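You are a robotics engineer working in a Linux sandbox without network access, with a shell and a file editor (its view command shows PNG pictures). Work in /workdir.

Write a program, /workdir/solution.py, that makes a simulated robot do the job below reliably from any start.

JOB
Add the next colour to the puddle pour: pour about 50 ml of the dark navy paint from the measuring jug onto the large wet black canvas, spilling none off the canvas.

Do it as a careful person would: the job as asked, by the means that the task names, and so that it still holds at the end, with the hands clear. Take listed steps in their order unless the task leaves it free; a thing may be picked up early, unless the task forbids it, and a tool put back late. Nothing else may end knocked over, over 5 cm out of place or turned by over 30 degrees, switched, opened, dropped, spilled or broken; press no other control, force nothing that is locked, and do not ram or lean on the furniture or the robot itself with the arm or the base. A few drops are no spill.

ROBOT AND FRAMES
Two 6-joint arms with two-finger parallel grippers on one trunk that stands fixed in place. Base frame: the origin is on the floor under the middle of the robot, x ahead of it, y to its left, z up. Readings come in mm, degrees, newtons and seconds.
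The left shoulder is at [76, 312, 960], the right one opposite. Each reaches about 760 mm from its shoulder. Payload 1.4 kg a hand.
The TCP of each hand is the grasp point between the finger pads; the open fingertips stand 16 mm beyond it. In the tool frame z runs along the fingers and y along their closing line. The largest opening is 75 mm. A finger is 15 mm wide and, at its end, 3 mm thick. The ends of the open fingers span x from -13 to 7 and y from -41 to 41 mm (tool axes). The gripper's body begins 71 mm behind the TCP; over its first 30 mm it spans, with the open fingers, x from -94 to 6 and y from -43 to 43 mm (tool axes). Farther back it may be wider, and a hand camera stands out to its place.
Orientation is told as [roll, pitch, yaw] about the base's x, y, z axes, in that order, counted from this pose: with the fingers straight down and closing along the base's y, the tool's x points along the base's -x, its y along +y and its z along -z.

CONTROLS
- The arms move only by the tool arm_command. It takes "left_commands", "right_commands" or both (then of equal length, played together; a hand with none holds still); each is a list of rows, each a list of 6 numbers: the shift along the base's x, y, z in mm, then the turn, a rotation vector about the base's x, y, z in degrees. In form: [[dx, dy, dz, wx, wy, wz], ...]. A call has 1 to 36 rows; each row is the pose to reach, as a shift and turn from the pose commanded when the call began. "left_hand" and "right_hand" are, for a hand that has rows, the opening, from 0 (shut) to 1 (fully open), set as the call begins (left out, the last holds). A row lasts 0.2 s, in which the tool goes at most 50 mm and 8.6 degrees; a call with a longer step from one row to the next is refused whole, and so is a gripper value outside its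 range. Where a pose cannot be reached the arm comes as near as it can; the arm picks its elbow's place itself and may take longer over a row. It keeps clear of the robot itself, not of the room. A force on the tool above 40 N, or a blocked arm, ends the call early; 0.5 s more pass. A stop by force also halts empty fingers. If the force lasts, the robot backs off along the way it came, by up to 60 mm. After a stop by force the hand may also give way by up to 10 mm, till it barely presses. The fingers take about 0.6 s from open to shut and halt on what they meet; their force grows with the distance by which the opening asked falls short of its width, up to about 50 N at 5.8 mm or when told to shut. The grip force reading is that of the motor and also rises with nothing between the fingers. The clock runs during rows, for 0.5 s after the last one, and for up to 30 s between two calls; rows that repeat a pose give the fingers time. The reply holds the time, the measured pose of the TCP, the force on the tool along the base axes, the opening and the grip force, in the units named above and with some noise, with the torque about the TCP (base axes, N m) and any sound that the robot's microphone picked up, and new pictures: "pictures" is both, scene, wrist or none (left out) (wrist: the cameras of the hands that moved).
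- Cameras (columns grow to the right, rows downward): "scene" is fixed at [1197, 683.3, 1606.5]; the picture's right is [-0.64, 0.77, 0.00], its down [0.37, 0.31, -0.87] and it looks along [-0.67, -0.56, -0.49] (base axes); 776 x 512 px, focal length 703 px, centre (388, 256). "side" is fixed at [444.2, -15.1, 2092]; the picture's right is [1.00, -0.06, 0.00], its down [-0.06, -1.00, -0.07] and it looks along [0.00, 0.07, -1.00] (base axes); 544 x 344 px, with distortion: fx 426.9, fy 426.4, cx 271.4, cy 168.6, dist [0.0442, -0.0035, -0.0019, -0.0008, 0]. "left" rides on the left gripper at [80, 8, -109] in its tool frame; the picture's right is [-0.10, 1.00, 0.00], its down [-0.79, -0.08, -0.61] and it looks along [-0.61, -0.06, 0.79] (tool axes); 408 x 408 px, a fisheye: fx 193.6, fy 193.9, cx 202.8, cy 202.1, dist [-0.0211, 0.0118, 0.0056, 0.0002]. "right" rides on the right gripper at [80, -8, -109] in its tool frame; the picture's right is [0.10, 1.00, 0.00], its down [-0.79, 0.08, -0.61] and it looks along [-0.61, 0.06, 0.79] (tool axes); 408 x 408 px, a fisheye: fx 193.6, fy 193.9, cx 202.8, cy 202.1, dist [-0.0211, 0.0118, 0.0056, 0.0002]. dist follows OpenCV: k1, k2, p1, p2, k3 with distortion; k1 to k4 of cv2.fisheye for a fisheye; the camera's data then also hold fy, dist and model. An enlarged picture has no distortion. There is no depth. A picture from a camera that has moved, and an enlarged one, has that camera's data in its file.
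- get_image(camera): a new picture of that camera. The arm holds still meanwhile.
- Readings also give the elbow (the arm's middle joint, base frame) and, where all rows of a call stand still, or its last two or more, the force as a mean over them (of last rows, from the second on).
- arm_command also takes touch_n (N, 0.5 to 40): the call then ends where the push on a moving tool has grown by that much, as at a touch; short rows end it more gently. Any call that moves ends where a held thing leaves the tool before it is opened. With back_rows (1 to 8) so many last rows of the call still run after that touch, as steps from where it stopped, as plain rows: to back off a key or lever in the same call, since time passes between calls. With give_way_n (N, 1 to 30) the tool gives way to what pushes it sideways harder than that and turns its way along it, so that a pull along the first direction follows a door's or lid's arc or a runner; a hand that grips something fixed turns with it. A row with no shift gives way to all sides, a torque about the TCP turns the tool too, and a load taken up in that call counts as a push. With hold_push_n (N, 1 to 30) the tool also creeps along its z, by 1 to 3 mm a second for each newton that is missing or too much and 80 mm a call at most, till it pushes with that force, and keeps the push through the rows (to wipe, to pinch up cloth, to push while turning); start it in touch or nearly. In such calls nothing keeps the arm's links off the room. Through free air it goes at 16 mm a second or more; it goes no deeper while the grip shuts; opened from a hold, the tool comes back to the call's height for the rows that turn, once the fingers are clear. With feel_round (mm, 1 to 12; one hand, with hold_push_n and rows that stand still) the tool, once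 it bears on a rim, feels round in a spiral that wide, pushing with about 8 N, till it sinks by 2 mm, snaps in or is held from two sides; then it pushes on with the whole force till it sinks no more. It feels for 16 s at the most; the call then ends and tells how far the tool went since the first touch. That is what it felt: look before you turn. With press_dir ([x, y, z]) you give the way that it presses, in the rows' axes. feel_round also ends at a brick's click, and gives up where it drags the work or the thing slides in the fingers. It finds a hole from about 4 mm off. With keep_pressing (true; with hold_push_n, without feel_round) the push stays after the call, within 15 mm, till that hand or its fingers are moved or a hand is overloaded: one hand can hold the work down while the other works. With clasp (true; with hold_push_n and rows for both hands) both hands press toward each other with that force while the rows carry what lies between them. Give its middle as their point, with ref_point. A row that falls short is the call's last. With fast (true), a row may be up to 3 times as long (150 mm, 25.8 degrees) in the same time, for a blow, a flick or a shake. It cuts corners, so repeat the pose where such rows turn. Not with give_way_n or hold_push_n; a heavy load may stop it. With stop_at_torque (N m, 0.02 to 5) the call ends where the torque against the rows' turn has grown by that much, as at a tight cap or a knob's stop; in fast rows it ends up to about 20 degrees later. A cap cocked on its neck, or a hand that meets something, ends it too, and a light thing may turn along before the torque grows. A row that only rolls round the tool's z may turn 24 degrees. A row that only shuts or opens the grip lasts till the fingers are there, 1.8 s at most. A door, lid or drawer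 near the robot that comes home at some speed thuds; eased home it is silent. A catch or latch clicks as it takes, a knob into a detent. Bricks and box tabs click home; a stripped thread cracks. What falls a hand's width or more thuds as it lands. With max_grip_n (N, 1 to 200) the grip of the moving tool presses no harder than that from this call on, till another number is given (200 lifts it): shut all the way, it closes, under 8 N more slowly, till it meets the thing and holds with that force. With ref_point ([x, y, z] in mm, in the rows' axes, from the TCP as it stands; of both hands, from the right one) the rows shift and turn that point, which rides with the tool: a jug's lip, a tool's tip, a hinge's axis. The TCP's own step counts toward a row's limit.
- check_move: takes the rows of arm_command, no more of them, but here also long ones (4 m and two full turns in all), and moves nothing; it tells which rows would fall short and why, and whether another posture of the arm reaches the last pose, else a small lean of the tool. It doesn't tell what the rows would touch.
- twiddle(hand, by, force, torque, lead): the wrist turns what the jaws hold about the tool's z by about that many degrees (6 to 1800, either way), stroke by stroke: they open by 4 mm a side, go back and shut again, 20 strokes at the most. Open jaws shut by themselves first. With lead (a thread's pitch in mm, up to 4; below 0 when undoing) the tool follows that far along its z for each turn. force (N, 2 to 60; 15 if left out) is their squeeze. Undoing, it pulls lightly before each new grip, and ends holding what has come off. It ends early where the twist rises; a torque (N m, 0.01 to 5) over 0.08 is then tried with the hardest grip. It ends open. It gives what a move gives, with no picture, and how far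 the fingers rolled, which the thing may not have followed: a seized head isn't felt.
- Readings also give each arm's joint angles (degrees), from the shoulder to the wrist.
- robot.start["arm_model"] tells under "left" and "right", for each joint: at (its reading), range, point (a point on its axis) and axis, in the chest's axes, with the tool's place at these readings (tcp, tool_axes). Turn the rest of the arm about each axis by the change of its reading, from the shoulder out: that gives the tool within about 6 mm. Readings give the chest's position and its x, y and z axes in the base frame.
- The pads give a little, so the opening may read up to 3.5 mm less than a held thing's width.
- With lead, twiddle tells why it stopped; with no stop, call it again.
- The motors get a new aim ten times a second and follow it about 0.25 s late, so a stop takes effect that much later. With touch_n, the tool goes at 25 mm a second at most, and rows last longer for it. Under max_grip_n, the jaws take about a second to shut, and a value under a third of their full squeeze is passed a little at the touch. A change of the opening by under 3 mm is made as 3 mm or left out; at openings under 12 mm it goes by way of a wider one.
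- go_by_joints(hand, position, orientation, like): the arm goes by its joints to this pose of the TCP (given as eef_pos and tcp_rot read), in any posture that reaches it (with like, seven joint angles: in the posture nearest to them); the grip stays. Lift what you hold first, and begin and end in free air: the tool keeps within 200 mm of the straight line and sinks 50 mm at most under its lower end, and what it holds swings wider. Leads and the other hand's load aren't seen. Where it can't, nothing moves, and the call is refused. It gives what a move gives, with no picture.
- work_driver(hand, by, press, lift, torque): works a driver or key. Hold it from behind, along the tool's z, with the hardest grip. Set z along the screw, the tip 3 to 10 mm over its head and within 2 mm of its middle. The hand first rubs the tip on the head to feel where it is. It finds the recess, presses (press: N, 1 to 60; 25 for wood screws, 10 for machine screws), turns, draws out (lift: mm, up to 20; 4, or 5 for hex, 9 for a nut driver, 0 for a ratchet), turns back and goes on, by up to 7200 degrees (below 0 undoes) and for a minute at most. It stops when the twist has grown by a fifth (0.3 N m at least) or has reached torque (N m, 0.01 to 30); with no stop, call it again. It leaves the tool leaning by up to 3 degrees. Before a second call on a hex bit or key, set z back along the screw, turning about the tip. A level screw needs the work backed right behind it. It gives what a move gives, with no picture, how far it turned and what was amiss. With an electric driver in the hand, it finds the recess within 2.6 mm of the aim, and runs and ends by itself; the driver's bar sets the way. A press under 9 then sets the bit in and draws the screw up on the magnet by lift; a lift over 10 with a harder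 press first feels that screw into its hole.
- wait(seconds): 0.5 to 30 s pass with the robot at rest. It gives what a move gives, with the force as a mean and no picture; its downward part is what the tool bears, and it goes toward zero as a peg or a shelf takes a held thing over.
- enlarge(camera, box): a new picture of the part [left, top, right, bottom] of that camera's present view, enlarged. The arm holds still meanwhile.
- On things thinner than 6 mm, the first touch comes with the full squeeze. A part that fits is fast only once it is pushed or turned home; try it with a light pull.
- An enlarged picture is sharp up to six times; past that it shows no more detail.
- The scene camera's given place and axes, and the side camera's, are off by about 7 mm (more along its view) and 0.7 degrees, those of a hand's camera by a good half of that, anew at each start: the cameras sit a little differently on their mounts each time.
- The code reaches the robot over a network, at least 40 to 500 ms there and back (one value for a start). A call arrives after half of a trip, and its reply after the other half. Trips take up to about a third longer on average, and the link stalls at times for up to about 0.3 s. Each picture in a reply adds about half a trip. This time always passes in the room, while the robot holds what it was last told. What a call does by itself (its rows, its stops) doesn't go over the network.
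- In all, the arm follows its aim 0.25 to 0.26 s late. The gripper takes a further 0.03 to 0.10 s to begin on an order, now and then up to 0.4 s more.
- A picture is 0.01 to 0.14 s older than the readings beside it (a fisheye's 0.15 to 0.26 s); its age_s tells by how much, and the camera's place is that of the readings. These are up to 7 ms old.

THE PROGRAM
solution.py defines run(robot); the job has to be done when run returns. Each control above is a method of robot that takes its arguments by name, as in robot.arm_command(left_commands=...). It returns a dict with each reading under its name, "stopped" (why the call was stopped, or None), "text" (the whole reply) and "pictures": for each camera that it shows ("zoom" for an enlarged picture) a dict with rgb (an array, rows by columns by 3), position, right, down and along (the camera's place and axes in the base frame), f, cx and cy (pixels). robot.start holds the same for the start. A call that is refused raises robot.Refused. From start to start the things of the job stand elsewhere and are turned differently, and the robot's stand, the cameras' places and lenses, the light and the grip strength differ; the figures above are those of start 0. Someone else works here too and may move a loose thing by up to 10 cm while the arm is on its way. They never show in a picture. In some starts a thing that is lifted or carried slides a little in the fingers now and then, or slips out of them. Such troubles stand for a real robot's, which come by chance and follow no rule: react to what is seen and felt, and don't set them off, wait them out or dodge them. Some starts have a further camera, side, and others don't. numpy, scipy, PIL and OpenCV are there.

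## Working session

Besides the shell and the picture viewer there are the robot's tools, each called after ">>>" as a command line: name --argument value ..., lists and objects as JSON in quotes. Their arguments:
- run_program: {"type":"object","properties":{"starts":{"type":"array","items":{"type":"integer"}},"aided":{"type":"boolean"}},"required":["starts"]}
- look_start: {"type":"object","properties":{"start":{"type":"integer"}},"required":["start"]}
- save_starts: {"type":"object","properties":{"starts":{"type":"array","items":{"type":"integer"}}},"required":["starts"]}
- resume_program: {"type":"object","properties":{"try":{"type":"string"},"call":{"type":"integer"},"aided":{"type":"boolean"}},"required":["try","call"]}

Start 0 reads:
clock: 0.0
left_eef_pos: [237.6, 462.1, 1034.1]
left_tcp_rot: [0.2, -0.1, 0.3]
left_contact_force: [0.4, -0.3, -0.5]
left_ft_torque: [0.03, -0.03, 0.03]
left_gripper_width: 75.1
left_grip_force: 0.0
left_joint angles: [-36.2, 1.4, 0.0, 90.8, 87.6, 90.1, -35.9]
left_elbow: [81.0, 315.9, 1224.1]
right_eef_pos: [300.6, -245.6, 884.4]
right_tcp_rot: [-0.2, -0.4, 0.0]
right_contact_force: [0.1, -0.1, 0.2]
right_ft_torque: [-0.01, 0.04, 0.02]
right_gripper_width: 75.1
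right_grip_force: 0.0
right_joint angles: [11.0, 7.6, 0.0, 118.7, 53.3, 90.3, 11.0]
right_elbow: [114.0, -290.1, 1221.9]
chest position: [-0.1, 0.0, 960.1]
chest axes: [[1.0, 0.0, 0.0], [0.0, 1.0, 0.0], [0.0, 0.0, 1.0]]
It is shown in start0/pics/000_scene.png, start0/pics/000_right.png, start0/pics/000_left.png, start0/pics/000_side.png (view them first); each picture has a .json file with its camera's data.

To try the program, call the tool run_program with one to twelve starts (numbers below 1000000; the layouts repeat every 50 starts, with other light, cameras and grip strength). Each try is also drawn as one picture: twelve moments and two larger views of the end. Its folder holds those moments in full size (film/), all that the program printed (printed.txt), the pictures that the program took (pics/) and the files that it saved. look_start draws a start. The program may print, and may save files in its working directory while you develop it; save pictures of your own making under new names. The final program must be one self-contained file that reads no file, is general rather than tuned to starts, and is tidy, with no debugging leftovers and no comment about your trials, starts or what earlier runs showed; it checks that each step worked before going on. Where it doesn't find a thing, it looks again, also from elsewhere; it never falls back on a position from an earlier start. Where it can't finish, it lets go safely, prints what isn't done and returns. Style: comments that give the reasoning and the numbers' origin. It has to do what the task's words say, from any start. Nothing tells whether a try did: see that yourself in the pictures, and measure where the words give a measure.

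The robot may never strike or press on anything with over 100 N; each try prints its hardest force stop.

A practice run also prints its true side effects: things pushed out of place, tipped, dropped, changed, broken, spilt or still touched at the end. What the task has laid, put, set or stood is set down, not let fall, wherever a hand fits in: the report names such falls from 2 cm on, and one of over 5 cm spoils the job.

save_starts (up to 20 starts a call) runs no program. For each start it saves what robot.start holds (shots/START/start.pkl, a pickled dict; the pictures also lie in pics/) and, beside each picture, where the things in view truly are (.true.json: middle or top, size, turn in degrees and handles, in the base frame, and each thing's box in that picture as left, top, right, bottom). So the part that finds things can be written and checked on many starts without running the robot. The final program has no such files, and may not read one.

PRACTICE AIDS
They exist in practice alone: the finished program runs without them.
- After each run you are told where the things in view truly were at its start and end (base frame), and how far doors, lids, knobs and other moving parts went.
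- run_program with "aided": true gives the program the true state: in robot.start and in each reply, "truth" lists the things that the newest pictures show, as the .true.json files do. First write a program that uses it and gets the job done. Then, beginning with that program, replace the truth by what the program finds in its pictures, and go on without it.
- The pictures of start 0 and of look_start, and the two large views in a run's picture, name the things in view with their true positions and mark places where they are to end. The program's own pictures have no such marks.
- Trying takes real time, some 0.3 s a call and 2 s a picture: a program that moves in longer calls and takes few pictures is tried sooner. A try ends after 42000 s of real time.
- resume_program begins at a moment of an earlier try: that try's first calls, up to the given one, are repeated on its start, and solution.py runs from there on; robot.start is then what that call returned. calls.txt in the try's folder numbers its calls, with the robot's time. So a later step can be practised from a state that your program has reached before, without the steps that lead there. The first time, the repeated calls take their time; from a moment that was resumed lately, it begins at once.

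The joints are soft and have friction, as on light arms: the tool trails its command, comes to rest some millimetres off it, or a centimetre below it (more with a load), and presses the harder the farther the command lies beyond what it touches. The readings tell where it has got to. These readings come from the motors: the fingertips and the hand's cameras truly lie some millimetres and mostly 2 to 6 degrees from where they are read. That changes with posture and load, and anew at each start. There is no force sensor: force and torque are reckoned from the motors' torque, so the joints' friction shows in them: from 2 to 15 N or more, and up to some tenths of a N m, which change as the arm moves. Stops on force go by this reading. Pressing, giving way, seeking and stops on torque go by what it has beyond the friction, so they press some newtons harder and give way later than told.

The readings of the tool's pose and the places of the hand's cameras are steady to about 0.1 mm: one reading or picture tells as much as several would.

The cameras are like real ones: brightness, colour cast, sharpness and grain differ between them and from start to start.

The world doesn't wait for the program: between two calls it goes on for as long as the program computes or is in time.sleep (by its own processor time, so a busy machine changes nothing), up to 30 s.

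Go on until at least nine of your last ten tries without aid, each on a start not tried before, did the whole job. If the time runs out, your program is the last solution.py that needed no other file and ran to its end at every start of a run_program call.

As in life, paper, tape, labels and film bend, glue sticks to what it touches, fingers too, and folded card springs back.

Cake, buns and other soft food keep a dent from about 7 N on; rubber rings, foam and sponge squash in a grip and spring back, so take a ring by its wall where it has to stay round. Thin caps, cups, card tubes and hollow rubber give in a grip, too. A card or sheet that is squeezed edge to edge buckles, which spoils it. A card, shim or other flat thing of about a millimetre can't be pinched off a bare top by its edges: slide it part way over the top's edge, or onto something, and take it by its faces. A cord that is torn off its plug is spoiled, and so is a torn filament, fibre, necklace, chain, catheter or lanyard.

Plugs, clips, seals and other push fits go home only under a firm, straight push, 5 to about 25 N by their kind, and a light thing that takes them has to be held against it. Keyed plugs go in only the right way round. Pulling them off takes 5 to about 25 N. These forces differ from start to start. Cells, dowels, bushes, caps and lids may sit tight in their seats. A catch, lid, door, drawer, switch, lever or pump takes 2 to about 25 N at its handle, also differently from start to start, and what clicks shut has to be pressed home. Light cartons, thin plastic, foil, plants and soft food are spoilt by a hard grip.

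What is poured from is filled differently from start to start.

```bash
cd /workdir && ls -laR . | head -50 && for f in start0/pics/*.json; do echo $f; cat $f; echo; done; nproc; free -g; python3 --version
```

```text
.:
total 16
drwxr-xr-x  4 agent agent 4096 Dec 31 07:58 .
drwxr-xr-x 22 root  root  4096 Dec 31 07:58 ..
drwxr-xr-x  2 agent agent 4096 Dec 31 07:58 pics
drwxr-xr-x  3 agent agent 4096 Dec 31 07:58 start0

./pics:
total 8
drwxr-xr-x 2 agent agent 4096 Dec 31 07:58 .
drwxr-xr-x 4 agent agent 4096 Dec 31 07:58 ..

./start0:
total 12
drwxr-xr-x 3 agent agent 4096 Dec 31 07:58 .
drwxr-xr-x 4 agent agent 4096 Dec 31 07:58 ..
drwxr-xr-x 2 agent agent 4096 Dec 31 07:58 pics

./start0/pics:
total 1316
drwxr-xr-x 2 agent agent   4096 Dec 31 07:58 .
drwxr-xr-x 3 agent agent   4096 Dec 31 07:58 ..
-rw-r--r-- 1 agent agent    271 Jan  1  1970 000_left.json
-rw-r--r-- 1 agent agent 218464 Jan  1  1970 000_left.png
-rw-r--r-- 1 agent agent    273 Jan  1  1970 000_right.json
-rw-r--r-- 1 agent agent 260293 Jan  1  1970 000_right.png
-rw-r--r-- 1 agent agent    196 Jan  1  1970 000_scene.json
-rw-r--r-- 1 agent agent 605054 Jan  1  1970 000_scene.png
-rw-r--r-- 1 agent agent    276 Jan  1  1970 000_side.json
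-rw-r--r-- 1 agent agent 231967 Jan  1  1970 000_side.png
start0/pics/000_left.json
{"position": [156.5, 469.8, 1143.9], "right": [0.0927, 0.9957, 0.004], "down": [0.7853, -0.0756, 0.6144], "along": [0.6121, -0.0539, -0.789], "f": 193.6, "cx": 202.8, "cy": 202.1, "fy": 193.9, "dist": [-0.0211, 0.0118, 0.0056, 0.0002], "model": "fisheye", "age_s": 0.195}
start0/pics/000_right.json
{"position": [219.4, -252.9, 993.3], "right": [-0.0972, 0.9953, -0.0053], "down": [0.7818, 0.0797, 0.6184], "along": [0.6158, 0.0559, -0.7859], "f": 193.6, "cx": 202.8, "cy": 202.1, "fy": 193.9, "dist": [-0.0211, 0.0118, 0.0056, 0.0002], "model": "fisheye", "age_s": 0.201}
start0/pics/000_scene.json
{"position": [1197.0, 683.3, 1606.5], "right": [-0.6374, 0.7705, 0.0], "down": [0.374, 0.3094, -0.8743], "along": [-0.6736, -0.5573, -0.4854], "f": 703.4, "cx": 388.0, "cy": 256.0, "age_s": 0.031}
start0/pics/000_side.json
{"position": [444.2, -15.1, 2092.0], "right": [0.9985, -0.0554, 0.0], "down": [-0.0552, -0.9962, -0.0677], "along": [0.0037, 0.0676, -0.9977], "f": 426.9, "cx": 271.4, "cy": 168.6, "fy": 426.4, "dist": [0.0442, -0.0035, -0.0019, -0.0008, 0], "model": "radial", "age_s": 0.031}
2
               total        used        free      shared  buff/cache   available
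Mem:               3           0           3           0           0           3
Swap:              0           0           0
Python 3.13.15
```

View /workdir/start0/pics/000_scene.png

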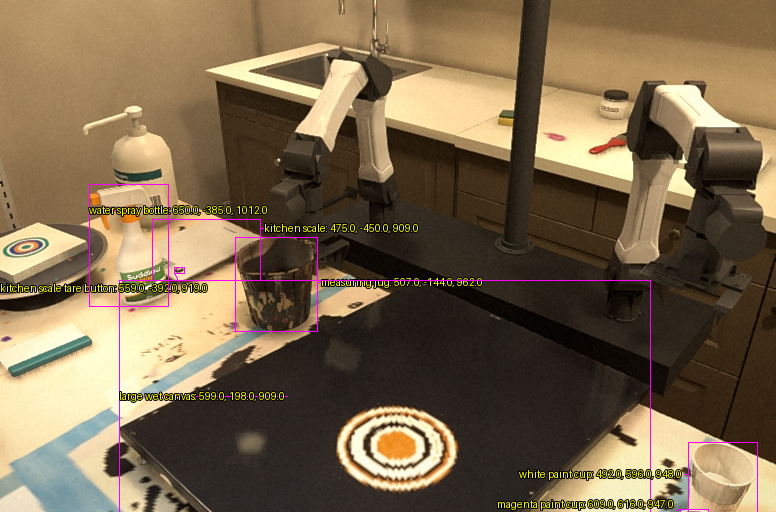

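View /workdir/start0/pics/000_right.png

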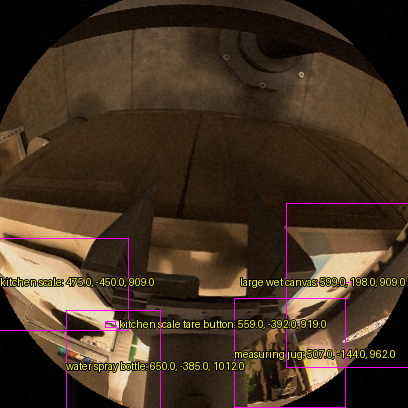

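View /workdir/start0/pics/000_left.png

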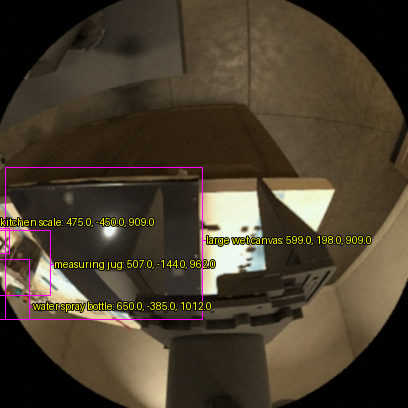

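View /workdir/start0/pics/000_side.png

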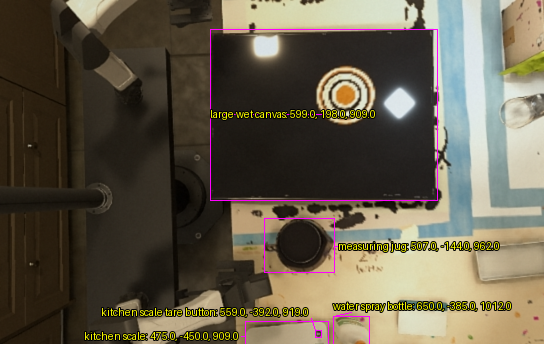

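>>> save_starts --starts '[0,1,2,3,4,5,6,7,8,9,10,11,12,13,14,15,16,17,18,19]'

```text
shots/0: start.pkl, pics/000_scene.true.json, pics/000_right.true.json, pics/000_left.true.json, pics/000_side.true.json
shots/1: start.pkl, pics/000_scene.true.json, pics/000_right.true.json, pics/000_left.true.json, pics/000_side.true.json
shots/2: start.pkl, pics/000_scene.true.json, pics/000_right.true.json, pics/000_left.true.json, pics/000_side.true.json
shots/3: start.pkl, pics/000_scene.true.json, pics/000_right.true.json, pics/000_left.true.json, pics/000_side.true.json
shots/4: start.pkl, pics/000_scene.true.json, pics/000_right.true.json, pics/000_left.true.json, pics/000_side.true.json
shots/5: start.pkl, pics/000_scene.true.json, pics/000_right.true.json, pics/000_left.true.json, pics/000_side.true.json
shots/6: start.pkl, pics/000_scene.true.json, pics/000_right.true.json, pics/000_left.true.json, pics/000_side.true.json
shots/7: start.pkl, pics/000_scene.true.json, pics/000_right.true.json, pics/000_left.true.json, pics/000_side.true.json
shots/8: start.pkl, pics/000_scene.true.json, pics/000_right.true.json, pics/000_left.true.json, pics/000_side.true.json
shots/9: start.pkl, pics/000_scene.true.json, pics/000_right.true.json, pics/000_left.true.json, pics/000_side.true.json
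shots/10: start.pkl, pics/000_scene.true.json, pics/000_right.true.json, pics/000_left.true.json, pics/000_side.true.json
shots/11: start.pkl, pics/000_scene.true.json, pics/000_right.true.json, pics/000_left.true.json, pics/000_side.true.json
shots/12: start.pkl, pics/000_scene.true.json, pics/000_right.true.json, pics/000_left.true.json, pics/000_side.true.json
shots/13: start.pkl, pics/000_scene.true.json, pics/000_right.true.json, pics/000_left.true.json, pics/000_side.true.json
shots/14: start.pkl, pics/000_scene.true.json, pics/000_right.true.json, pics/000_left.true.json, pics/000_side.true.json
shots/15: start.pkl, pics/000_scene.true.json, pics/000_right.true.json, pics/000_left.true.json, pics/000_side.true.json
shots/16: start.pkl, pics/000_scene.true.json, pics/000_right.true.json, pics/000_left.true.json, pics/000_side.true.json
shots/17: start.pkl, pics/000_scene.true.json, pics/000_right.true.json, pics/000_left.true.json, pics/000_side.true.json
shots/18: start.pkl, pics/000_scene.true.json, pics/000_right.true.json, pics/000_left.true.json, pics/000_side.true.json
shots/19: start.pkl, pics/000_scene.true.json, pics/000_right.true.json, pics/000_left.true.json, pics/000_side.true.json
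```

```bash
cd /workdir && ls shots/0 shots/0/pics; cat shots/0/pics/000_scene.true.json; echo; cat shots/0/pics/000_side.true.json; python3 -c "
import pickle
d=pickle.load(open('shots/0/start.pkl','rb'))
for k,v in d.items():
    if k=='pictures':
        for c,p in v.items(): print(c,{a:(b if a!='rgb' else b.shape) for a,b in p.items()})
    else: print(k,v)
"
```

```text
shots/0:
pics
start.pkl

shots/0/pics:
000_left.json
000_left.png
000_left.true.json
000_right.json
000_right.png
000_right.true.json
000_scene.json
000_scene.png
000_scene.true.json
000_side.json
000_side.png
000_side.true.json
{"time_s": 0.0, "things": [{"name": "measuring jug", "centre": [507.0, -144.0, 962.0], "size": [162.0, 133.0, 124.0], "yaw": 2.0, "tilt": 0, "foot_top_z": [900.0, 1024.0], "handles": [[431.0, -146.0, 972.0]], "box": [235, 237, 317, 331]}, {"name": "large wet canvas", "centre": [599.0, 198.0, 909.0], "size": [610.0, 466.0, 50.0], "yaw": -3.0, "tilt": 3, "foot_top_z": [865.0, 953.0], "box": [119, 280, 650, 512]}, {"name": "kitchen scale", "centre": [475.0, -450.0, 909.0], "size": [170.0, 220.0, 18.0], "yaw": 92.0, "tilt": 0, "foot_top_z": [900.0, 918.0], "box": [152, 219, 260, 280]}, {"name": "kitchen scale tare button", "centre": [559.0, -392.0, 919.0], "handles": [[559.0, -392.0, 921.0]], "moves": "slides", "axis": [0.0, 0.0, -1.0], "now": -0.0, "shut_open": [0.0, 2.0], "box": [174, 267, 184, 273]}, {"name": "white paint cup", "centre": [492.0, 596.0, 948.0], "size": [66.0, 66.0, 96.0], "yaw": 90.0, "tilt": 0, "foot_top_z": [900.0, 996.0], "box": [688, 442, 757, 512]}, {"name": "water spray bottle", "centre": [650.0, -385.0, 1012.0], "size": [99.0, 52.0, 225.0], "yaw": 165.0, "tilt": 0, "foot_top_z": [900.0, 1125.0], "box": [89, 184, 168, 306]}, {"name": "magenta paint cup",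 "centre": [609.0, 616.0, 947.0], "size": [72.0, 72.0, 94.0], "yaw": 90.0, "tilt": 0, "foot_top_z": [900.0, 994.0], "box": [680, 509, 708, 512]}]}
{"time_s": 0.0, "things": [{"name": "measuring jug", "centre": [507.0, -144.0, 962.0], "size": [162.0, 133.0, 124.0], "yaw": 2.0, "tilt": 0, "foot_top_z": [900.0, 1024.0], "handles": [[431.0, -146.0, 972.0]], "box": [264, 218, 334, 272]}, {"name": "large wet canvas", "centre": [599.0, 198.0, 909.0], "size": [610.0, 466.0, 50.0], "yaw": -3.0, "tilt": 3, "foot_top_z": [865.0, 953.0], "box": [210, 29, 437, 200]}, {"name": "kitchen scale", "centre": [475.0, -450.0, 909.0], "size": [170.0, 220.0, 18.0], "yaw": 92.0, "tilt": 0, "foot_top_z": [900.0, 918.0], "box": [245, 321, 328, 346]}, {"name": "kitchen scale tare button", "centre": [559.0, -392.0, 919.0], "handles": [[559.0, -392.0, 921.0]], "moves": "slides", "axis": [0.0, 0.0, -1.0], "now": -0.0, "shut_open": [0.0, 2.0], "box": [315, 330, 321, 337]}, {"name": "white paint cup", "centre": [492.0, 596.0, 948.0], "size": [66.0, 66.0, 96.0], "yaw": 90.0, "tilt": 0, "foot_top_z": [900.0, 996.0]}, {"name": "water spray bottle", "centre": [650.0, -385.0, 1012.0], "size": [99.0, 52.0, 225.0], "yaw": 165.0, "tilt": 0, "foot_top_z": [900.0, 1125.0], "box": [333, 316, 369, 346]}, {"name": "magenta paint cup", "centre": [609.0, 616.0, 947.0], "size": [72.0, 72.0, 94.0], "yaw": 90.0, "tilt": 0, "foot_top_z": [900.0, 994.0]}]}stopped None
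text clock: 0.0
left_eef_pos: [237.6, 462.1, 1034.1]
left_tcp_rot: [0.2, -0.1, 0.3]
left_contact_force: [0.4, -0.3, -0.5]
left_ft_torque: [0.03, -0.03, 0.03]
left_gripper_width: 75.1
left_grip_force: 0.0
left_joint angles: [-36.2, 1.4, 0.0, 90.8, 87.6, 90.1, -35.9]
left_elbow: [81.0, 315.9, 1224.1]
right_eef_pos: [300.6, -245.6, 884.4]
right_tcp_rot: [-0.2, -0.4, 0.0]
right_contact_force: [0.1, -0.1, 0.2]
right_ft_torque: [-0.01, 0.04, 0.02]
right_gripper_width: 75.1
right_grip_force: 0.0
right_joint angles: [11.0, 7.6, 0.0, 118.7, 53.3, 90.3, 11.0]
right_elbow: [114.0, -290.1, 1221.9]
chest position: [-0.1, 0.0, 960.1]
chest axes: [[1.0, 0.0, 0.0], [0.0, 1.0, 0.0], [0.0, 0.0, 1.0]]
clock 0.0
left_eef_pos [237.6, 462.1, 1034.1]
left_tcp_rot [0.2, -0.1, 0.3]
left_contact_force [0.4, -0.3, -0.5]
left_ft_torque [0.03, -0.03, 0.03]
left_gripper_width 75.1
left_grip_force 0.0
left_joint angles [-36.2, 1.4, 0.0, 90.8, 87.6, 90.1, -35.9]
left_elbow [81.0, 315.9, 1224.1]
right_eef_pos [300.6, -245.6, 884.4]
right_tcp_rot [-0.2, -0.4, 0.0]
right_contact_force [0.1, -0.1, 0.2]
right_ft_torque [-0.01, 0.04, 0.02]
right_gripper_width 75.1
right_grip_force 0.0
right_joint angles [11.0, 7.6, 0.0, 118.7, 53.3, 90.3, 11.0]
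right_elbow [114.0, -290.1, 1221.9]
chest position [-0.1, 0.0, 960.1]
chest axes [[1.0, 0.0, 0.0], [0.0, 1.0, 0.0], [0.0, 0.0, 1.0]]
scene {'position': array([1197. ,  683.3, 1606.5]), 'right': array([-0.6374,  0.7705,  0.    ]), 'down': array([ 0.374 ,  0.3094, -0.8743]), 'along': array([-0.6736, -0.5573, -0.4854]), 'f': 703.4, 'cx': 388.0, 'cy': 256.0, 'age_s': 0.031, 'rgb': (512, 776, 3)}
right {'position': array([ 219.4, -252.9,  993.3]), 'right': array([-0.0972,  0.9953, -0.0053]), 'down': array([0.7818, 0.0797, 0.6184]), 'along': array([ 0.6158,  0.0559, -0.7859]), 'f': 193.6, 'cx': 202.8, 'cy': 202.1, 'fy': 193.9, 'dist': array([-0.0211,  0.0118,  0.0056,  0.0002]), 'model': 'fisheye', 'age_s': 0.201, 'rgb': (408, 408, 3)}
left {'position': array([ 156.5,  469.8, 1143.9]), 'right': array([0.0927, 0.9957, 0.004 ]), 'down': array([ 0.7853, -0.0756,  0.6144]), 'along': array([ 0.6121, -0.0539, -0.789 ]), 'f': 193.6, 'cx': 202.8, 'cy': 202.1, 'fy': 193.9, 'dist': array([-0.0211,  0.0118,  0.0056,  0.0002]), 'model': 'fisheye', 'age_s': 0.195, 'rgb': (408, 408, 3)}
side {'position': array([ 444.2,  -15.1, 2092. ]), 'right': array([ 0.9985, -0.0554,  0.    ]), 'down': array([-0.0552, -0.9962, -0.0677]), 'along': array([ 0.0037,  0.0676, -0.9977]), 'f': 426.9, 'cx': 271.4, 'cy': 168.6, 'fy': 426.4, 'dist': array([ 0.0442, -0.0035, -0.0019, -0.0008,  0.    ]), 'model': 'radial', 'age_s': 0.031, 'rgb': (344, 544, 3)}
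arm_model {'left': {'at': [-36.2, 1.4, 0.0, 90.77, 87.59, 90.11, -35.94], 'range': [[-148.0, 173.0], [-88.0, 118.0], [0.0, 0.0], [2.0, 175.0], [-88.0, 88.0], [2.0, 178.0], [-118.0, 118.0]], 'point': [[60.0, 300.0, -40.9], [76.2, 311.8, 0.0], [76.2, 311.8, 0.0], [81.4, 315.6, 263.9], [280.7, 461.5, 314.6], [312.9, 485.1, 240.8], [281.1, 461.9, 205.3]], 'axis': [[0.0, 0.0, -1.0], [-0.5906, 0.8069, 0.0], [0.0, 0.0, 0.0], [-0.5906, 0.8069, 0.0], [-0.5906, 0.8069, 0.0], [0.8069, 0.5906, 0.0043], [-0.0023, -0.0041, 1.0]], 'slides': [False, False, False, False, False, False, False], 'tcp': [237.4, 462.2, 74.2], 'tool_axes': [[-1.0, -0.0046, -0.0023], [-0.0046, 1.0, 0.004], [0.0023, 0.0041, -1.0]]}, 'right': {'at': [10.97, 7.62, 0.0, 118.67, 53.33, 90.33, 11.0], 'range': [[-148.0, 173.0], [-88.0, 118.0], [0.0, 0.0], [2.0, 175.0], [-88.0, 88.0], [2.0, 178.0], [-118.0, 118.0]], 'point': [[60.0, -300.0, -40.9], [79.6, -296.2, 0.0], [79.6, -296.2, 0.0], [114.0, -289.5, 261.7], [342.8, -245.2, 165.0], [382.0, -237.6, 91.3], [343.5, -245.3, 55.7]], 'axis': [[0.0, 0.0, 1.0], [-0.1902, 0.9817, 0.0], [0.0, 0.0, 0.0], [-0.1902, 0.9817, 0.0], [-0.1902, 0.9817, 0.0], [-0.9817, -0.1902, -0.0065], [0.0075, -0.0043, -1.0]], 'slides': [False, False, False, False, False, False, False], 'tcp': [300.5, -245.8, -75.6], 'tool_axes': [[-1.0, 0.0005, -0.0075], [0.0006, 1.0, -0.0043], [0.0075, -0.0043, -1.0]]}}
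```

>>> save_starts --starts '[20,21,22,23,24,25,26,27,28,29,30,31,32,33,34,35,36,37,38,39]'

```text
shots/20: start.pkl, pics/000_scene.true.json, pics/000_right.true.json, pics/000_left.true.json, pics/000_side.true.json
shots/21: start.pkl, pics/000_scene.true.json, pics/000_right.true.json, pics/000_left.true.json, pics/000_side.true.json
shots/22: start.pkl, pics/000_scene.true.json, pics/000_right.true.json, pics/000_left.true.json, pics/000_side.true.json
shots/23: start.pkl, pics/000_scene.true.json, pics/000_right.true.json, pics/000_left.true.json, pics/000_side.true.json
shots/24: start.pkl, pics/000_scene.true.json, pics/000_right.true.json, pics/000_left.true.json, pics/000_side.true.json
shots/25: start.pkl, pics/000_scene.true.json, pics/000_right.true.json, pics/000_left.true.json, pics/000_side.true.json
shots/26: start.pkl, pics/000_scene.true.json, pics/000_right.true.json, pics/000_left.true.json, pics/000_side.true.json
shots/27: start.pkl, pics/000_scene.true.json, pics/000_right.true.json, pics/000_left.true.json, pics/000_side.true.json
shots/28: start.pkl, pics/000_scene.true.json, pics/000_right.true.json, pics/000_left.true.json, pics/000_side.true.json
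shots/29: start.pkl, pics/000_scene.true.json, pics/000_right.true.json, pics/000_left.true.json, pics/000_side.true.json
shots/30: start.pkl, pics/000_scene.true.json, pics/000_right.true.json, pics/000_left.true.json, pics/000_side.true.json
shots/31: start.pkl, pics/000_scene.true.json, pics/000_right.true.json, pics/000_left.true.json, pics/000_side.true.json
shots/32: start.pkl, pics/000_scene.true.json, pics/000_right.true.json, pics/000_left.true.json, pics/000_side.true.json
shots/33: start.pkl, pics/000_scene.true.json, pics/000_right.true.json, pics/000_left.true.json, pics/000_side.true.json
shots/34: start.pkl, pics/000_scene.true.json, pics/000_right.true.json, pics/000_left.true.json, pics/000_side.true.json
shots/35: start.pkl, pics/000_scene.true.json, pics/000_right.true.json, pics/000_left.true.json, pics/000_side.true.json
shots/36: start.pkl, pics/000_scene.true.json, pics/000_right.true.json, pics/000_left.true.json, pics/000_side.true.json
shots/37: start.pkl, pics/000_scene.true.json, pics/000_right.true.json, pics/000_left.true.json, pics/000_side.true.json
shots/38: start.pkl, pics/000_scene.true.json, pics/000_right.true.json, pics/000_left.true.json, pics/000_side.true.json
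shots/39: start.pkl, pics/000_scene.true.json, pics/000_right.true.json, pics/000_left.true.json, pics/000_side.true.json
```

```bash
cd /workdir && cat > summ.py <<'E'
import json,pickle,glob,os,numpy as np
for s in sorted(int(x) for x in os.listdir('shots')):
    th={}
    for f in glob.glob(f'shots/{s}/pics/*.true.json'):
        for t in json.load(open(f))['things']: th[t['name']]=t
    d=pickle.load(open(f'shots/{s}/start.pkl','rb'))
    j=th.get('measuring jug'); c=th.get('large wet canvas')
    print(s,'jug',j['centre'],j['size'],j['yaw'],j['foot_top_z'],j['handles'],'| canvas',c['centre'],c['size'],c['yaw'],c['tilt'],c['foot_top_z'],list(d['pictures']))
E
python3 summ.py
```

```text
0 jug [507.0, -144.0, 962.0] [162.0, 133.0, 124.0] 2.0 [900.0, 1024.0] [[431.0, -146.0, 972.0]] | canvas [599.0, 198.0, 909.0] [610.0, 466.0, 50.0] -3.0 3 [865.0, 953.0] ['scene', 'right', 'left', 'side']
1 jug [526.0, -253.0, 962.0] [162.0, 133.0, 124.0] 111.0 [900.0, 1024.0] [[553.0, -324.0, 972.0]] | canvas [752.0, 136.0, 925.0] [610.0, 466.0, 50.0] 178.0 0 [900.0, 950.0] ['scene', 'right', 'left', 'side']
2 jug [513.0, -289.0, 962.0] [162.0, 133.0, 124.0] 115.0 [900.0, 1024.0] [[545.0, -358.0, 972.0]] | canvas [656.0, 116.0, 925.0] [610.0, 466.0, 50.0] 173.0 0 [900.0, 950.0] ['scene', 'right', 'left', 'side']
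3 jug [590.0, -112.0, 962.0] [162.0, 133.0, 124.0] -39.0 [900.0, 1024.0] [[531.0, -65.0, 972.0]] | canvas [773.0, 253.0, 925.0] [610.0, 466.0, 50.0] 1.0 0 [900.0, 950.0] ['scene', 'right', 'left', 'side']
4 jug [646.0, -198.0, 962.0] [162.0, 133.0, 124.0] -126.0 [900.0, 1024.0] [[690.0, -137.0, 972.0]] | canvas [641.0, 217.0, 925.0] [610.0, 466.0, 50.0] -12.0 0 [900.0, 950.0] ['scene', 'right', 'left', 'side']
5 jug [550.0, -143.0, 962.0] [162.0, 133.0, 124.0] -13.0 [900.0, 1024.0] [[476.0, -125.0, 972.0]] | canvas [708.0, 284.0, 925.0] [610.0, 466.0, 50.0] -5.0 0 [900.0, 950.0] ['scene', 'right', 'left', 'side']
6 jug [571.0, -244.0, 962.0] [162.0, 133.0, 124.0] -144.0 [900.0, 1024.0] [[632.0, -199.0, 972.0]] | canvas [725.0, 196.0, 925.0] [610.0, 466.0, 50.0] -8.0 0 [900.0, 950.0] ['scene', 'right', 'left', 'side']
7 jug [618.0, 327.0, 962.0] [162.0, 133.0, 124.0] 52.0 [900.0, 1024.0] [[571.0, 268.0, 972.0]] | canvas [410.0, 725.0, 925.0] [610.0, 466.0, 50.0] 37.0 0 [900.0, 950.0] ['scene', 'right', 'left', 'side']
8 jug [519.0, -197.0, 962.0] [162.0, 133.0, 124.0] -8.0 [900.0, 1024.0] [[444.0, -186.0, 972.0]] | canvas [765.0, 209.0, 925.0] [610.0, 466.0, 50.0] 9.0 0 [900.0, 950.0] ['scene', 'right', 'left', 'side']
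9 jug [555.0, -205.0, 962.0] [162.0, 133.0, 124.0] -17.0 [900.0, 1024.0] [[483.0, -183.0, 972.0]] | canvas [741.0, 174.0, 925.0] [610.0, 466.0, 50.0] -176.0 0 [900.0, 950.0] ['scene', 'right', 'left', 'side']
10 jug [475.0, -237.0, 962.0] [162.0, 133.0, 124.0] -81.0 [900.0, 1024.0] [[463.0, -162.0, 972.0]] | canvas [700.0, 250.0, 925.0] [610.0, 466.0, 50.0] 90.0 0 [900.0, 950.0] ['scene', 'right', 'left', 'side']
11 jug [552.0, -246.0, 962.0] [162.0, 133.0, 124.0] -108.0 [900.0, 1024.0] [[575.0, -174.0, 972.0]] | canvas [734.0, 198.0, 925.0] [610.0, 466.0, 50.0] 166.0 0 [900.0, 950.0] ['scene', 'right', 'left', 'side']
12 jug [610.0, -217.0, 962.0] [162.0, 133.0, 124.0] -85.0 [900.0, 1024.0] [[603.0, -141.0, 972.0]] | canvas [646.0, 208.0, 925.0] [610.0, 466.0, 50.0] -93.0 0 [900.0, 950.0] ['scene', 'right', 'left', 'side']
13 jug [511.0, -189.0, 962.0] [162.0, 133.0, 124.0] -162.0 [900.0, 1024.0] [[583.0, -165.0, 972.0]] | canvas [694.0, 198.0, 925.0] [610.0, 466.0, 50.0] 170.0 0 [900.0, 950.0] ['scene', 'right', 'left', 'side']
14 jug [513.0, -168.0, 962.0] [162.0, 133.0, 124.0] -5.0 [900.0, 1024.0] [[437.0, -162.0, 972.0]] | canvas [691.0, 292.0, 925.0] [610.0, 466.0, 50.0] 164.0 0 [900.0, 950.0] ['scene', 'right', 'left', 'side']
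15 jug [677.0, -178.0, 962.0] [162.0, 133.0, 124.0] -70.0 [900.0, 1024.0] [[651.0, -107.0, 972.0]] | canvas [602.0, 241.0, 925.0] [610.0, 466.0, 50.0] -90.0 0 [900.0, 950.0] ['scene', 'right', 'left', 'side']
16 jug [588.0, -254.0, 962.0] [162.0, 133.0, 124.0] -135.0 [900.0, 1024.0] [[641.0, -200.0, 972.0]] | canvas [619.0, 181.0, 925.0] [610.0, 466.0, 50.0] 174.0 0 [900.0, 950.0] ['scene', 'right', 'left', 'side']
17 jug [647.0, -193.0, 962.0] [162.0, 133.0, 124.0] 96.0 [900.0, 1024.0] [[655.0, -269.0, 972.0]] | canvas [685.0, 237.0, 925.0] [610.0, 466.0, 50.0] 5.0 0 [900.0, 950.0] ['scene', 'right', 'left', 'side']
18 jug [440.0, -505.0, 962.0] [162.0, 133.0, 124.0] -173.0 [900.0, 1024.0] [[515.0, -496.0, 972.0]] | canvas [670.0, -107.0, 925.0] [610.0, 466.0, 50.0] -9.0 0 [900.0, 950.0] ['scene', 'right', 'left', 'side']
19 jug [431.0, -198.0, 962.0] [162.0, 133.0, 124.0] -27.0 [900.0, 1024.0] [[364.0, -164.0, 972.0]] | canvas [700.0, 209.0, 925.0] [610.0, 466.0, 50.0] -6.0 0 [900.0, 950.0] ['scene', 'right', 'left', 'side']
20 jug [651.0, -227.0, 962.0] [162.0, 133.0, 124.0] -143.0 [900.0, 1024.0] [[711.0, -182.0, 972.0]] | canvas [699.0, 240.0, 925.0] [610.0, 466.0, 50.0] -12.0 0 [900.0, 950.0] ['scene', 'right', 'left', 'side']
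21 jug [638.0, 377.0, 962.0] [162.0, 133.0, 124.0] 54.0 [900.0, 1024.0] [[593.0, 316.0, 972.0]] | canvas [342.0, 727.0, 925.0] [610.0, 466.0, 50.0] 27.0 0 [900.0, 950.0] ['scene', 'right', 'left', 'side']
22 jug [501.0, -220.0, 962.0] [162.0, 133.0, 124.0] -115.0 [900.0, 1024.0] [[533.0, -151.0, 972.0]] | canvas [711.0, 190.0, 925.0] [610.0, 466.0, 50.0] 12.0 0 [900.0, 950.0] ['scene', 'right', 'left', 'side']
23 jug [672.0, -256.0, 962.0] [162.0, 133.0, 124.0] -93.0 [900.0, 1024.0] [[676.0, -180.0, 972.0]] | canvas [779.0, 227.0, 925.0] [610.0, 466.0, 50.0] 175.0 0 [900.0, 950.0] ['scene', 'right', 'left', 'side']
24 jug [655.0, -169.0, 962.0] [162.0, 133.0, 124.0] -80.0 [900.0, 1024.0] [[642.0, -94.0, 972.0]] | canvas [780.0, 280.0, 925.0] [610.0, 466.0, 50.0] -163.0 0 [900.0, 950.0] ['scene', 'right', 'left', 'side']
25 jug [672.0, -155.0, 962.0] [162.0, 133.0, 124.0] -125.0 [900.0, 1024.0] [[715.0, -93.0, 972.0]] | canvas [634.0, 342.0, 908.0] [610.0, 466.0, 50.0] -2.0 4 [864.0, 952.0] ['scene', 'right', 'left', 'side']
26 jug [574.0, -263.0, 962.0] [162.0, 133.0, 124.0] 0.0 [900.0, 1024.0] [[498.0, -263.0, 972.0]] | canvas [733.0, 212.0, 925.0] [610.0, 466.0, 50.0] 3.0 0 [900.0, 950.0] ['scene', 'right', 'left', 'side']
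27 jug [582.0, -215.0, 962.0] [162.0, 133.0, 124.0] 160.0 [900.0, 1024.0] [[652.0, -241.0, 972.0]] | canvas [741.0, 201.0, 909.0] [610.0, 466.0, 50.0] -175.0 4 [864.0, 954.0] ['scene', 'right', 'left', 'side']
28 jug [527.0, -195.0, 962.0] [162.0, 133.0, 124.0] 118.0 [900.0, 1024.0] [[563.0, -261.0, 972.0]] | canvas [785.0, 259.0, 925.0] [610.0, 466.0, 50.0] 175.0 0 [900.0, 950.0] ['scene', 'right', 'left', 'side']
29 jug [545.0, -270.0, 962.0] [162.0, 133.0, 124.0] 24.0 [900.0, 1024.0] [[476.0, -300.0, 972.0]] | canvas [764.0, 174.0, 925.0] [610.0, 466.0, 50.0] 9.0 0 [900.0, 950.0] ['scene', 'right', 'left', 'side']
30 jug [614.0, -126.0, 962.0] [162.0, 133.0, 124.0] 93.0 [900.0, 1024.0] [[618.0, -202.0, 972.0]] | canvas [612.0, 328.0, 925.0] [610.0, 466.0, 50.0] -165.0 0 [900.0, 950.0] ['scene', 'right', 'left', 'side']
31 jug [542.0, -213.0, 962.0] [162.0, 133.0, 124.0] -113.0 [900.0, 1024.0] [[571.0, -143.0, 972.0]] | canvas [710.0, 212.0, 925.0] [610.0, 466.0, 50.0] -16.0 0 [900.0, 950.0] ['scene', 'right', 'left', 'side']
32 jug [186.0, -542.0, 962.0] [162.0, 133.0, 124.0] -34.0 [900.0, 1024.0] [[123.0, -500.0, 972.0]] | canvas [729.0, -469.0, 925.0] [610.0, 466.0, 50.0] -136.0 0 [900.0, 950.0] ['scene', 'right', 'left', 'side']
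33 jug [612.0, -215.0, 962.0] [162.0, 133.0, 124.0] -27.0 [900.0, 1024.0] [[545.0, -181.0, 972.0]] | canvas [690.0, 303.0, 908.0] [610.0, 466.0, 50.0] -180.0 3 [865.0, 951.0] ['scene', 'right', 'left', 'side']
34 jug [583.0, -254.0, 962.0] [162.0, 133.0, 124.0] -164.0 [900.0, 1024.0] [[655.0, -233.0, 972.0]] | canvas [764.0, 243.0, 925.0] [610.0, 466.0, 50.0] 169.0 0 [900.0, 950.0] ['scene', 'right', 'left', 'side']
35 jug [605.0, -214.0, 962.0] [162.0, 133.0, 124.0] -22.0 [900.0, 1024.0] [[535.0, -185.0, 972.0]] | canvas [723.0, 222.0, 925.0] [610.0, 466.0, 50.0] -175.0 0 [900.0, 950.0] ['scene', 'right', 'left', 'side']
36 jug [569.0, -253.0, 962.0] [162.0, 133.0, 124.0] 94.0 [900.0, 1024.0] [[575.0, -329.0, 972.0]] | canvas [622.0, 182.0, 925.0] [610.0, 466.0, 50.0] 164.0 0 [900.0, 950.0] ['scene', 'right', 'left', 'side']
37 jug [465.0, -246.0, 962.0] [162.0, 133.0, 124.0] -112.0 [900.0, 1024.0] [[494.0, -176.0, 972.0]] | canvas [751.0, 303.0, 925.0] [610.0, 466.0, 50.0] 0.0 0 [900.0, 950.0] ['scene', 'right', 'left', 'side']
38 jug [597.0, -277.0, 962.0] [162.0, 133.0, 124.0] -169.0 [900.0, 1024.0] [[671.0, -262.0, 972.0]] | canvas [664.0, 154.0, 925.0] [610.0, 466.0, 50.0] 90.0 0 [900.0, 950.0] ['scene', 'right', 'left', 'side']
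39 jug [485.0, -195.0, 962.0] [162.0, 133.0, 124.0] 150.0 [900.0, 1024.0] [[550.0, -232.0, 972.0]] | canvas [736.0, 181.0, 925.0] [610.0, 466.0, 50.0] 6.0 0 [900.0, 950.0] ['scene', 'right', 'left', 'side']
```

>>> save_starts --starts '[40,41,42,43,44,45,46,47,48,49]'

```text
shots/40: start.pkl, pics/000_scene.true.json, pics/000_right.true.json, pics/000_left.true.json, pics/000_side.true.json
shots/41: start.pkl, pics/000_scene.true.json, pics/000_right.true.json, pics/000_left.true.json, pics/000_side.true.json
shots/42: start.pkl, pics/000_scene.true.json, pics/000_right.true.json, pics/000_left.true.json, pics/000_side.true.json
shots/43: start.pkl, pics/000_scene.true.json, pics/000_right.true.json, pics/000_left.true.json, pics/000_side.true.json
shots/44: start.pkl, pics/000_scene.true.json, pics/000_right.true.json, pics/000_left.true.json, pics/000_side.true.json
shots/45: start.pkl, pics/000_scene.true.json, pics/000_right.true.json, pics/000_left.true.json, pics/000_side.true.json
shots/46: start.pkl, pics/000_scene.true.json, pics/000_right.true.json, pics/000_left.true.json, pics/000_side.true.json
shots/47: start.pkl, pics/000_scene.true.json, pics/000_right.true.json, pics/000_left.true.json, pics/000_side.true.json
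shots/48: start.pkl, pics/000_scene.true.json, pics/000_right.true.json, pics/000_left.true.json, pics/000_side.true.json
shots/49: start.pkl, pics/000_scene.true.json, pics/000_right.true.json, pics/000_left.true.json, pics/000_side.true.json
```

```bash
cd /workdir && python3 summ.py | tail -10; mkdir -p v; cat > sheet.py <<'E'
import sys
from PIL import Image, ImageDraw
def sheet(paths,out,cols=3,w=None,labels=None):
    ims=[Image.open(p).convert('RGB') if isinstance(p,str) else Image.fromarray(p) for p in paths]
    if w: ims=[i.resize((w,int(i.height*w/i.width)),Image.LANCZOS) for i in ims]
    W=max(i.width for i in ims);H=max(i.height for i in ims)
    rows=(len(ims)+cols-1)//cols
    S=Image.new('RGB',(W*cols,H*rows))
    d=ImageDraw.Draw(S)
    for k,i in enumerate(ims):
        S.paste(i,((k%cols)*W,(k//cols)*H))
        if labels: d.text(((k%cols)*W+4,(k//cols)*H+4),str(labels[k]),fill=(0,255,0))
    S.save(out)
E
python3 -c "
from sheet import *
sheet([f'shots/{s}/pics/000_scene.png' for s in range(1,13)],'v/a.png',3,600,range(1,13))
sheet([f'shots/{s}/pics/000_side.png' for s in range(1,13)],'v/b.png',3,544,range(1,13))
"
```

```text
40 jug [550.0, -179.0, 962.0] [162.0, 133.0, 124.0] 7.0 [900.0, 1024.0] [[475.0, -188.0, 972.0]] | canvas [713.0, 222.0, 925.0] [610.0, 466.0, 50.0] 169.0 0 [900.0, 950.0] ['scene', 'right', 'left', 'side']
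41 jug [645.0, -145.0, 962.0] [162.0, 133.0, 124.0] 143.0 [900.0, 1024.0] [[705.0, -190.0, 972.0]] | canvas [682.0, 213.0, 908.0] [610.0, 466.0, 50.0] -180.0 3 [864.0, 951.0] ['scene', 'right', 'left', 'side']
42 jug [529.0, -155.0, 962.0] [162.0, 133.0, 124.0] 7.0 [900.0, 1024.0] [[454.0, -164.0, 972.0]] | canvas [760.0, 273.0, 925.0] [610.0, 466.0, 50.0] -3.0 0 [900.0, 950.0] ['scene', 'right', 'left', 'side']
43 jug [582.0, -154.0, 962.0] [162.0, 133.0, 124.0] 147.0 [900.0, 1024.0] [[646.0, -194.0, 972.0]] | canvas [707.0, 321.0, 909.0] [610.0, 466.0, 50.0] 3.0 3 [865.0, 953.0] ['scene', 'right', 'left', 'side']
44 jug [538.0, -251.0, 962.0] [162.0, 133.0, 124.0] -72.0 [900.0, 1024.0] [[514.0, -179.0, 972.0]] | canvas [751.0, 192.0, 925.0] [610.0, 466.0, 50.0] 8.0 0 [900.0, 950.0] ['scene', 'right', 'left', 'side']
45 jug [600.0, -239.0, 962.0] [162.0, 133.0, 124.0] -66.0 [900.0, 1024.0] [[569.0, -170.0, 972.0]] | canvas [777.0, 236.0, 925.0] [610.0, 466.0, 50.0] 90.0 0 [900.0, 950.0] ['scene', 'right', 'left', 'side']
46 jug [600.0, -268.0, 962.0] [162.0, 133.0, 124.0] 130.0 [900.0, 1024.0] [[649.0, -326.0, 972.0]] | canvas [607.0, 233.0, 925.0] [610.0, 466.0, 50.0] 5.0 0 [900.0, 950.0] ['scene', 'right', 'left', 'side']
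47 jug [586.0, -225.0, 962.0] [162.0, 133.0, 124.0] 73.0 [900.0, 1024.0] [[564.0, -297.0, 972.0]] | canvas [765.0, 240.0, 925.0] [610.0, 466.0, 50.0] 175.0 0 [900.0, 950.0] ['scene', 'right', 'left', 'side']
48 jug [628.0, -242.0, 962.0] [162.0, 133.0, 124.0] -36.0 [900.0, 1024.0] [[568.0, -198.0, 972.0]] | canvas [702.0, 169.0, 925.0] [610.0, 466.0, 50.0] 5.0 0 [900.0, 950.0] ['scene', 'right', 'left', 'side']
49 jug [591.0, -161.0, 962.0] [162.0, 133.0, 124.0] 39.0 [900.0, 1024.0] [[532.0, -209.0, 972.0]] | canvas [713.0, 244.0, 925.0] [610.0, 466.0, 50.0] 3.0 0 [900.0, 950.0] ['scene', 'right', 'left', 'side']
```

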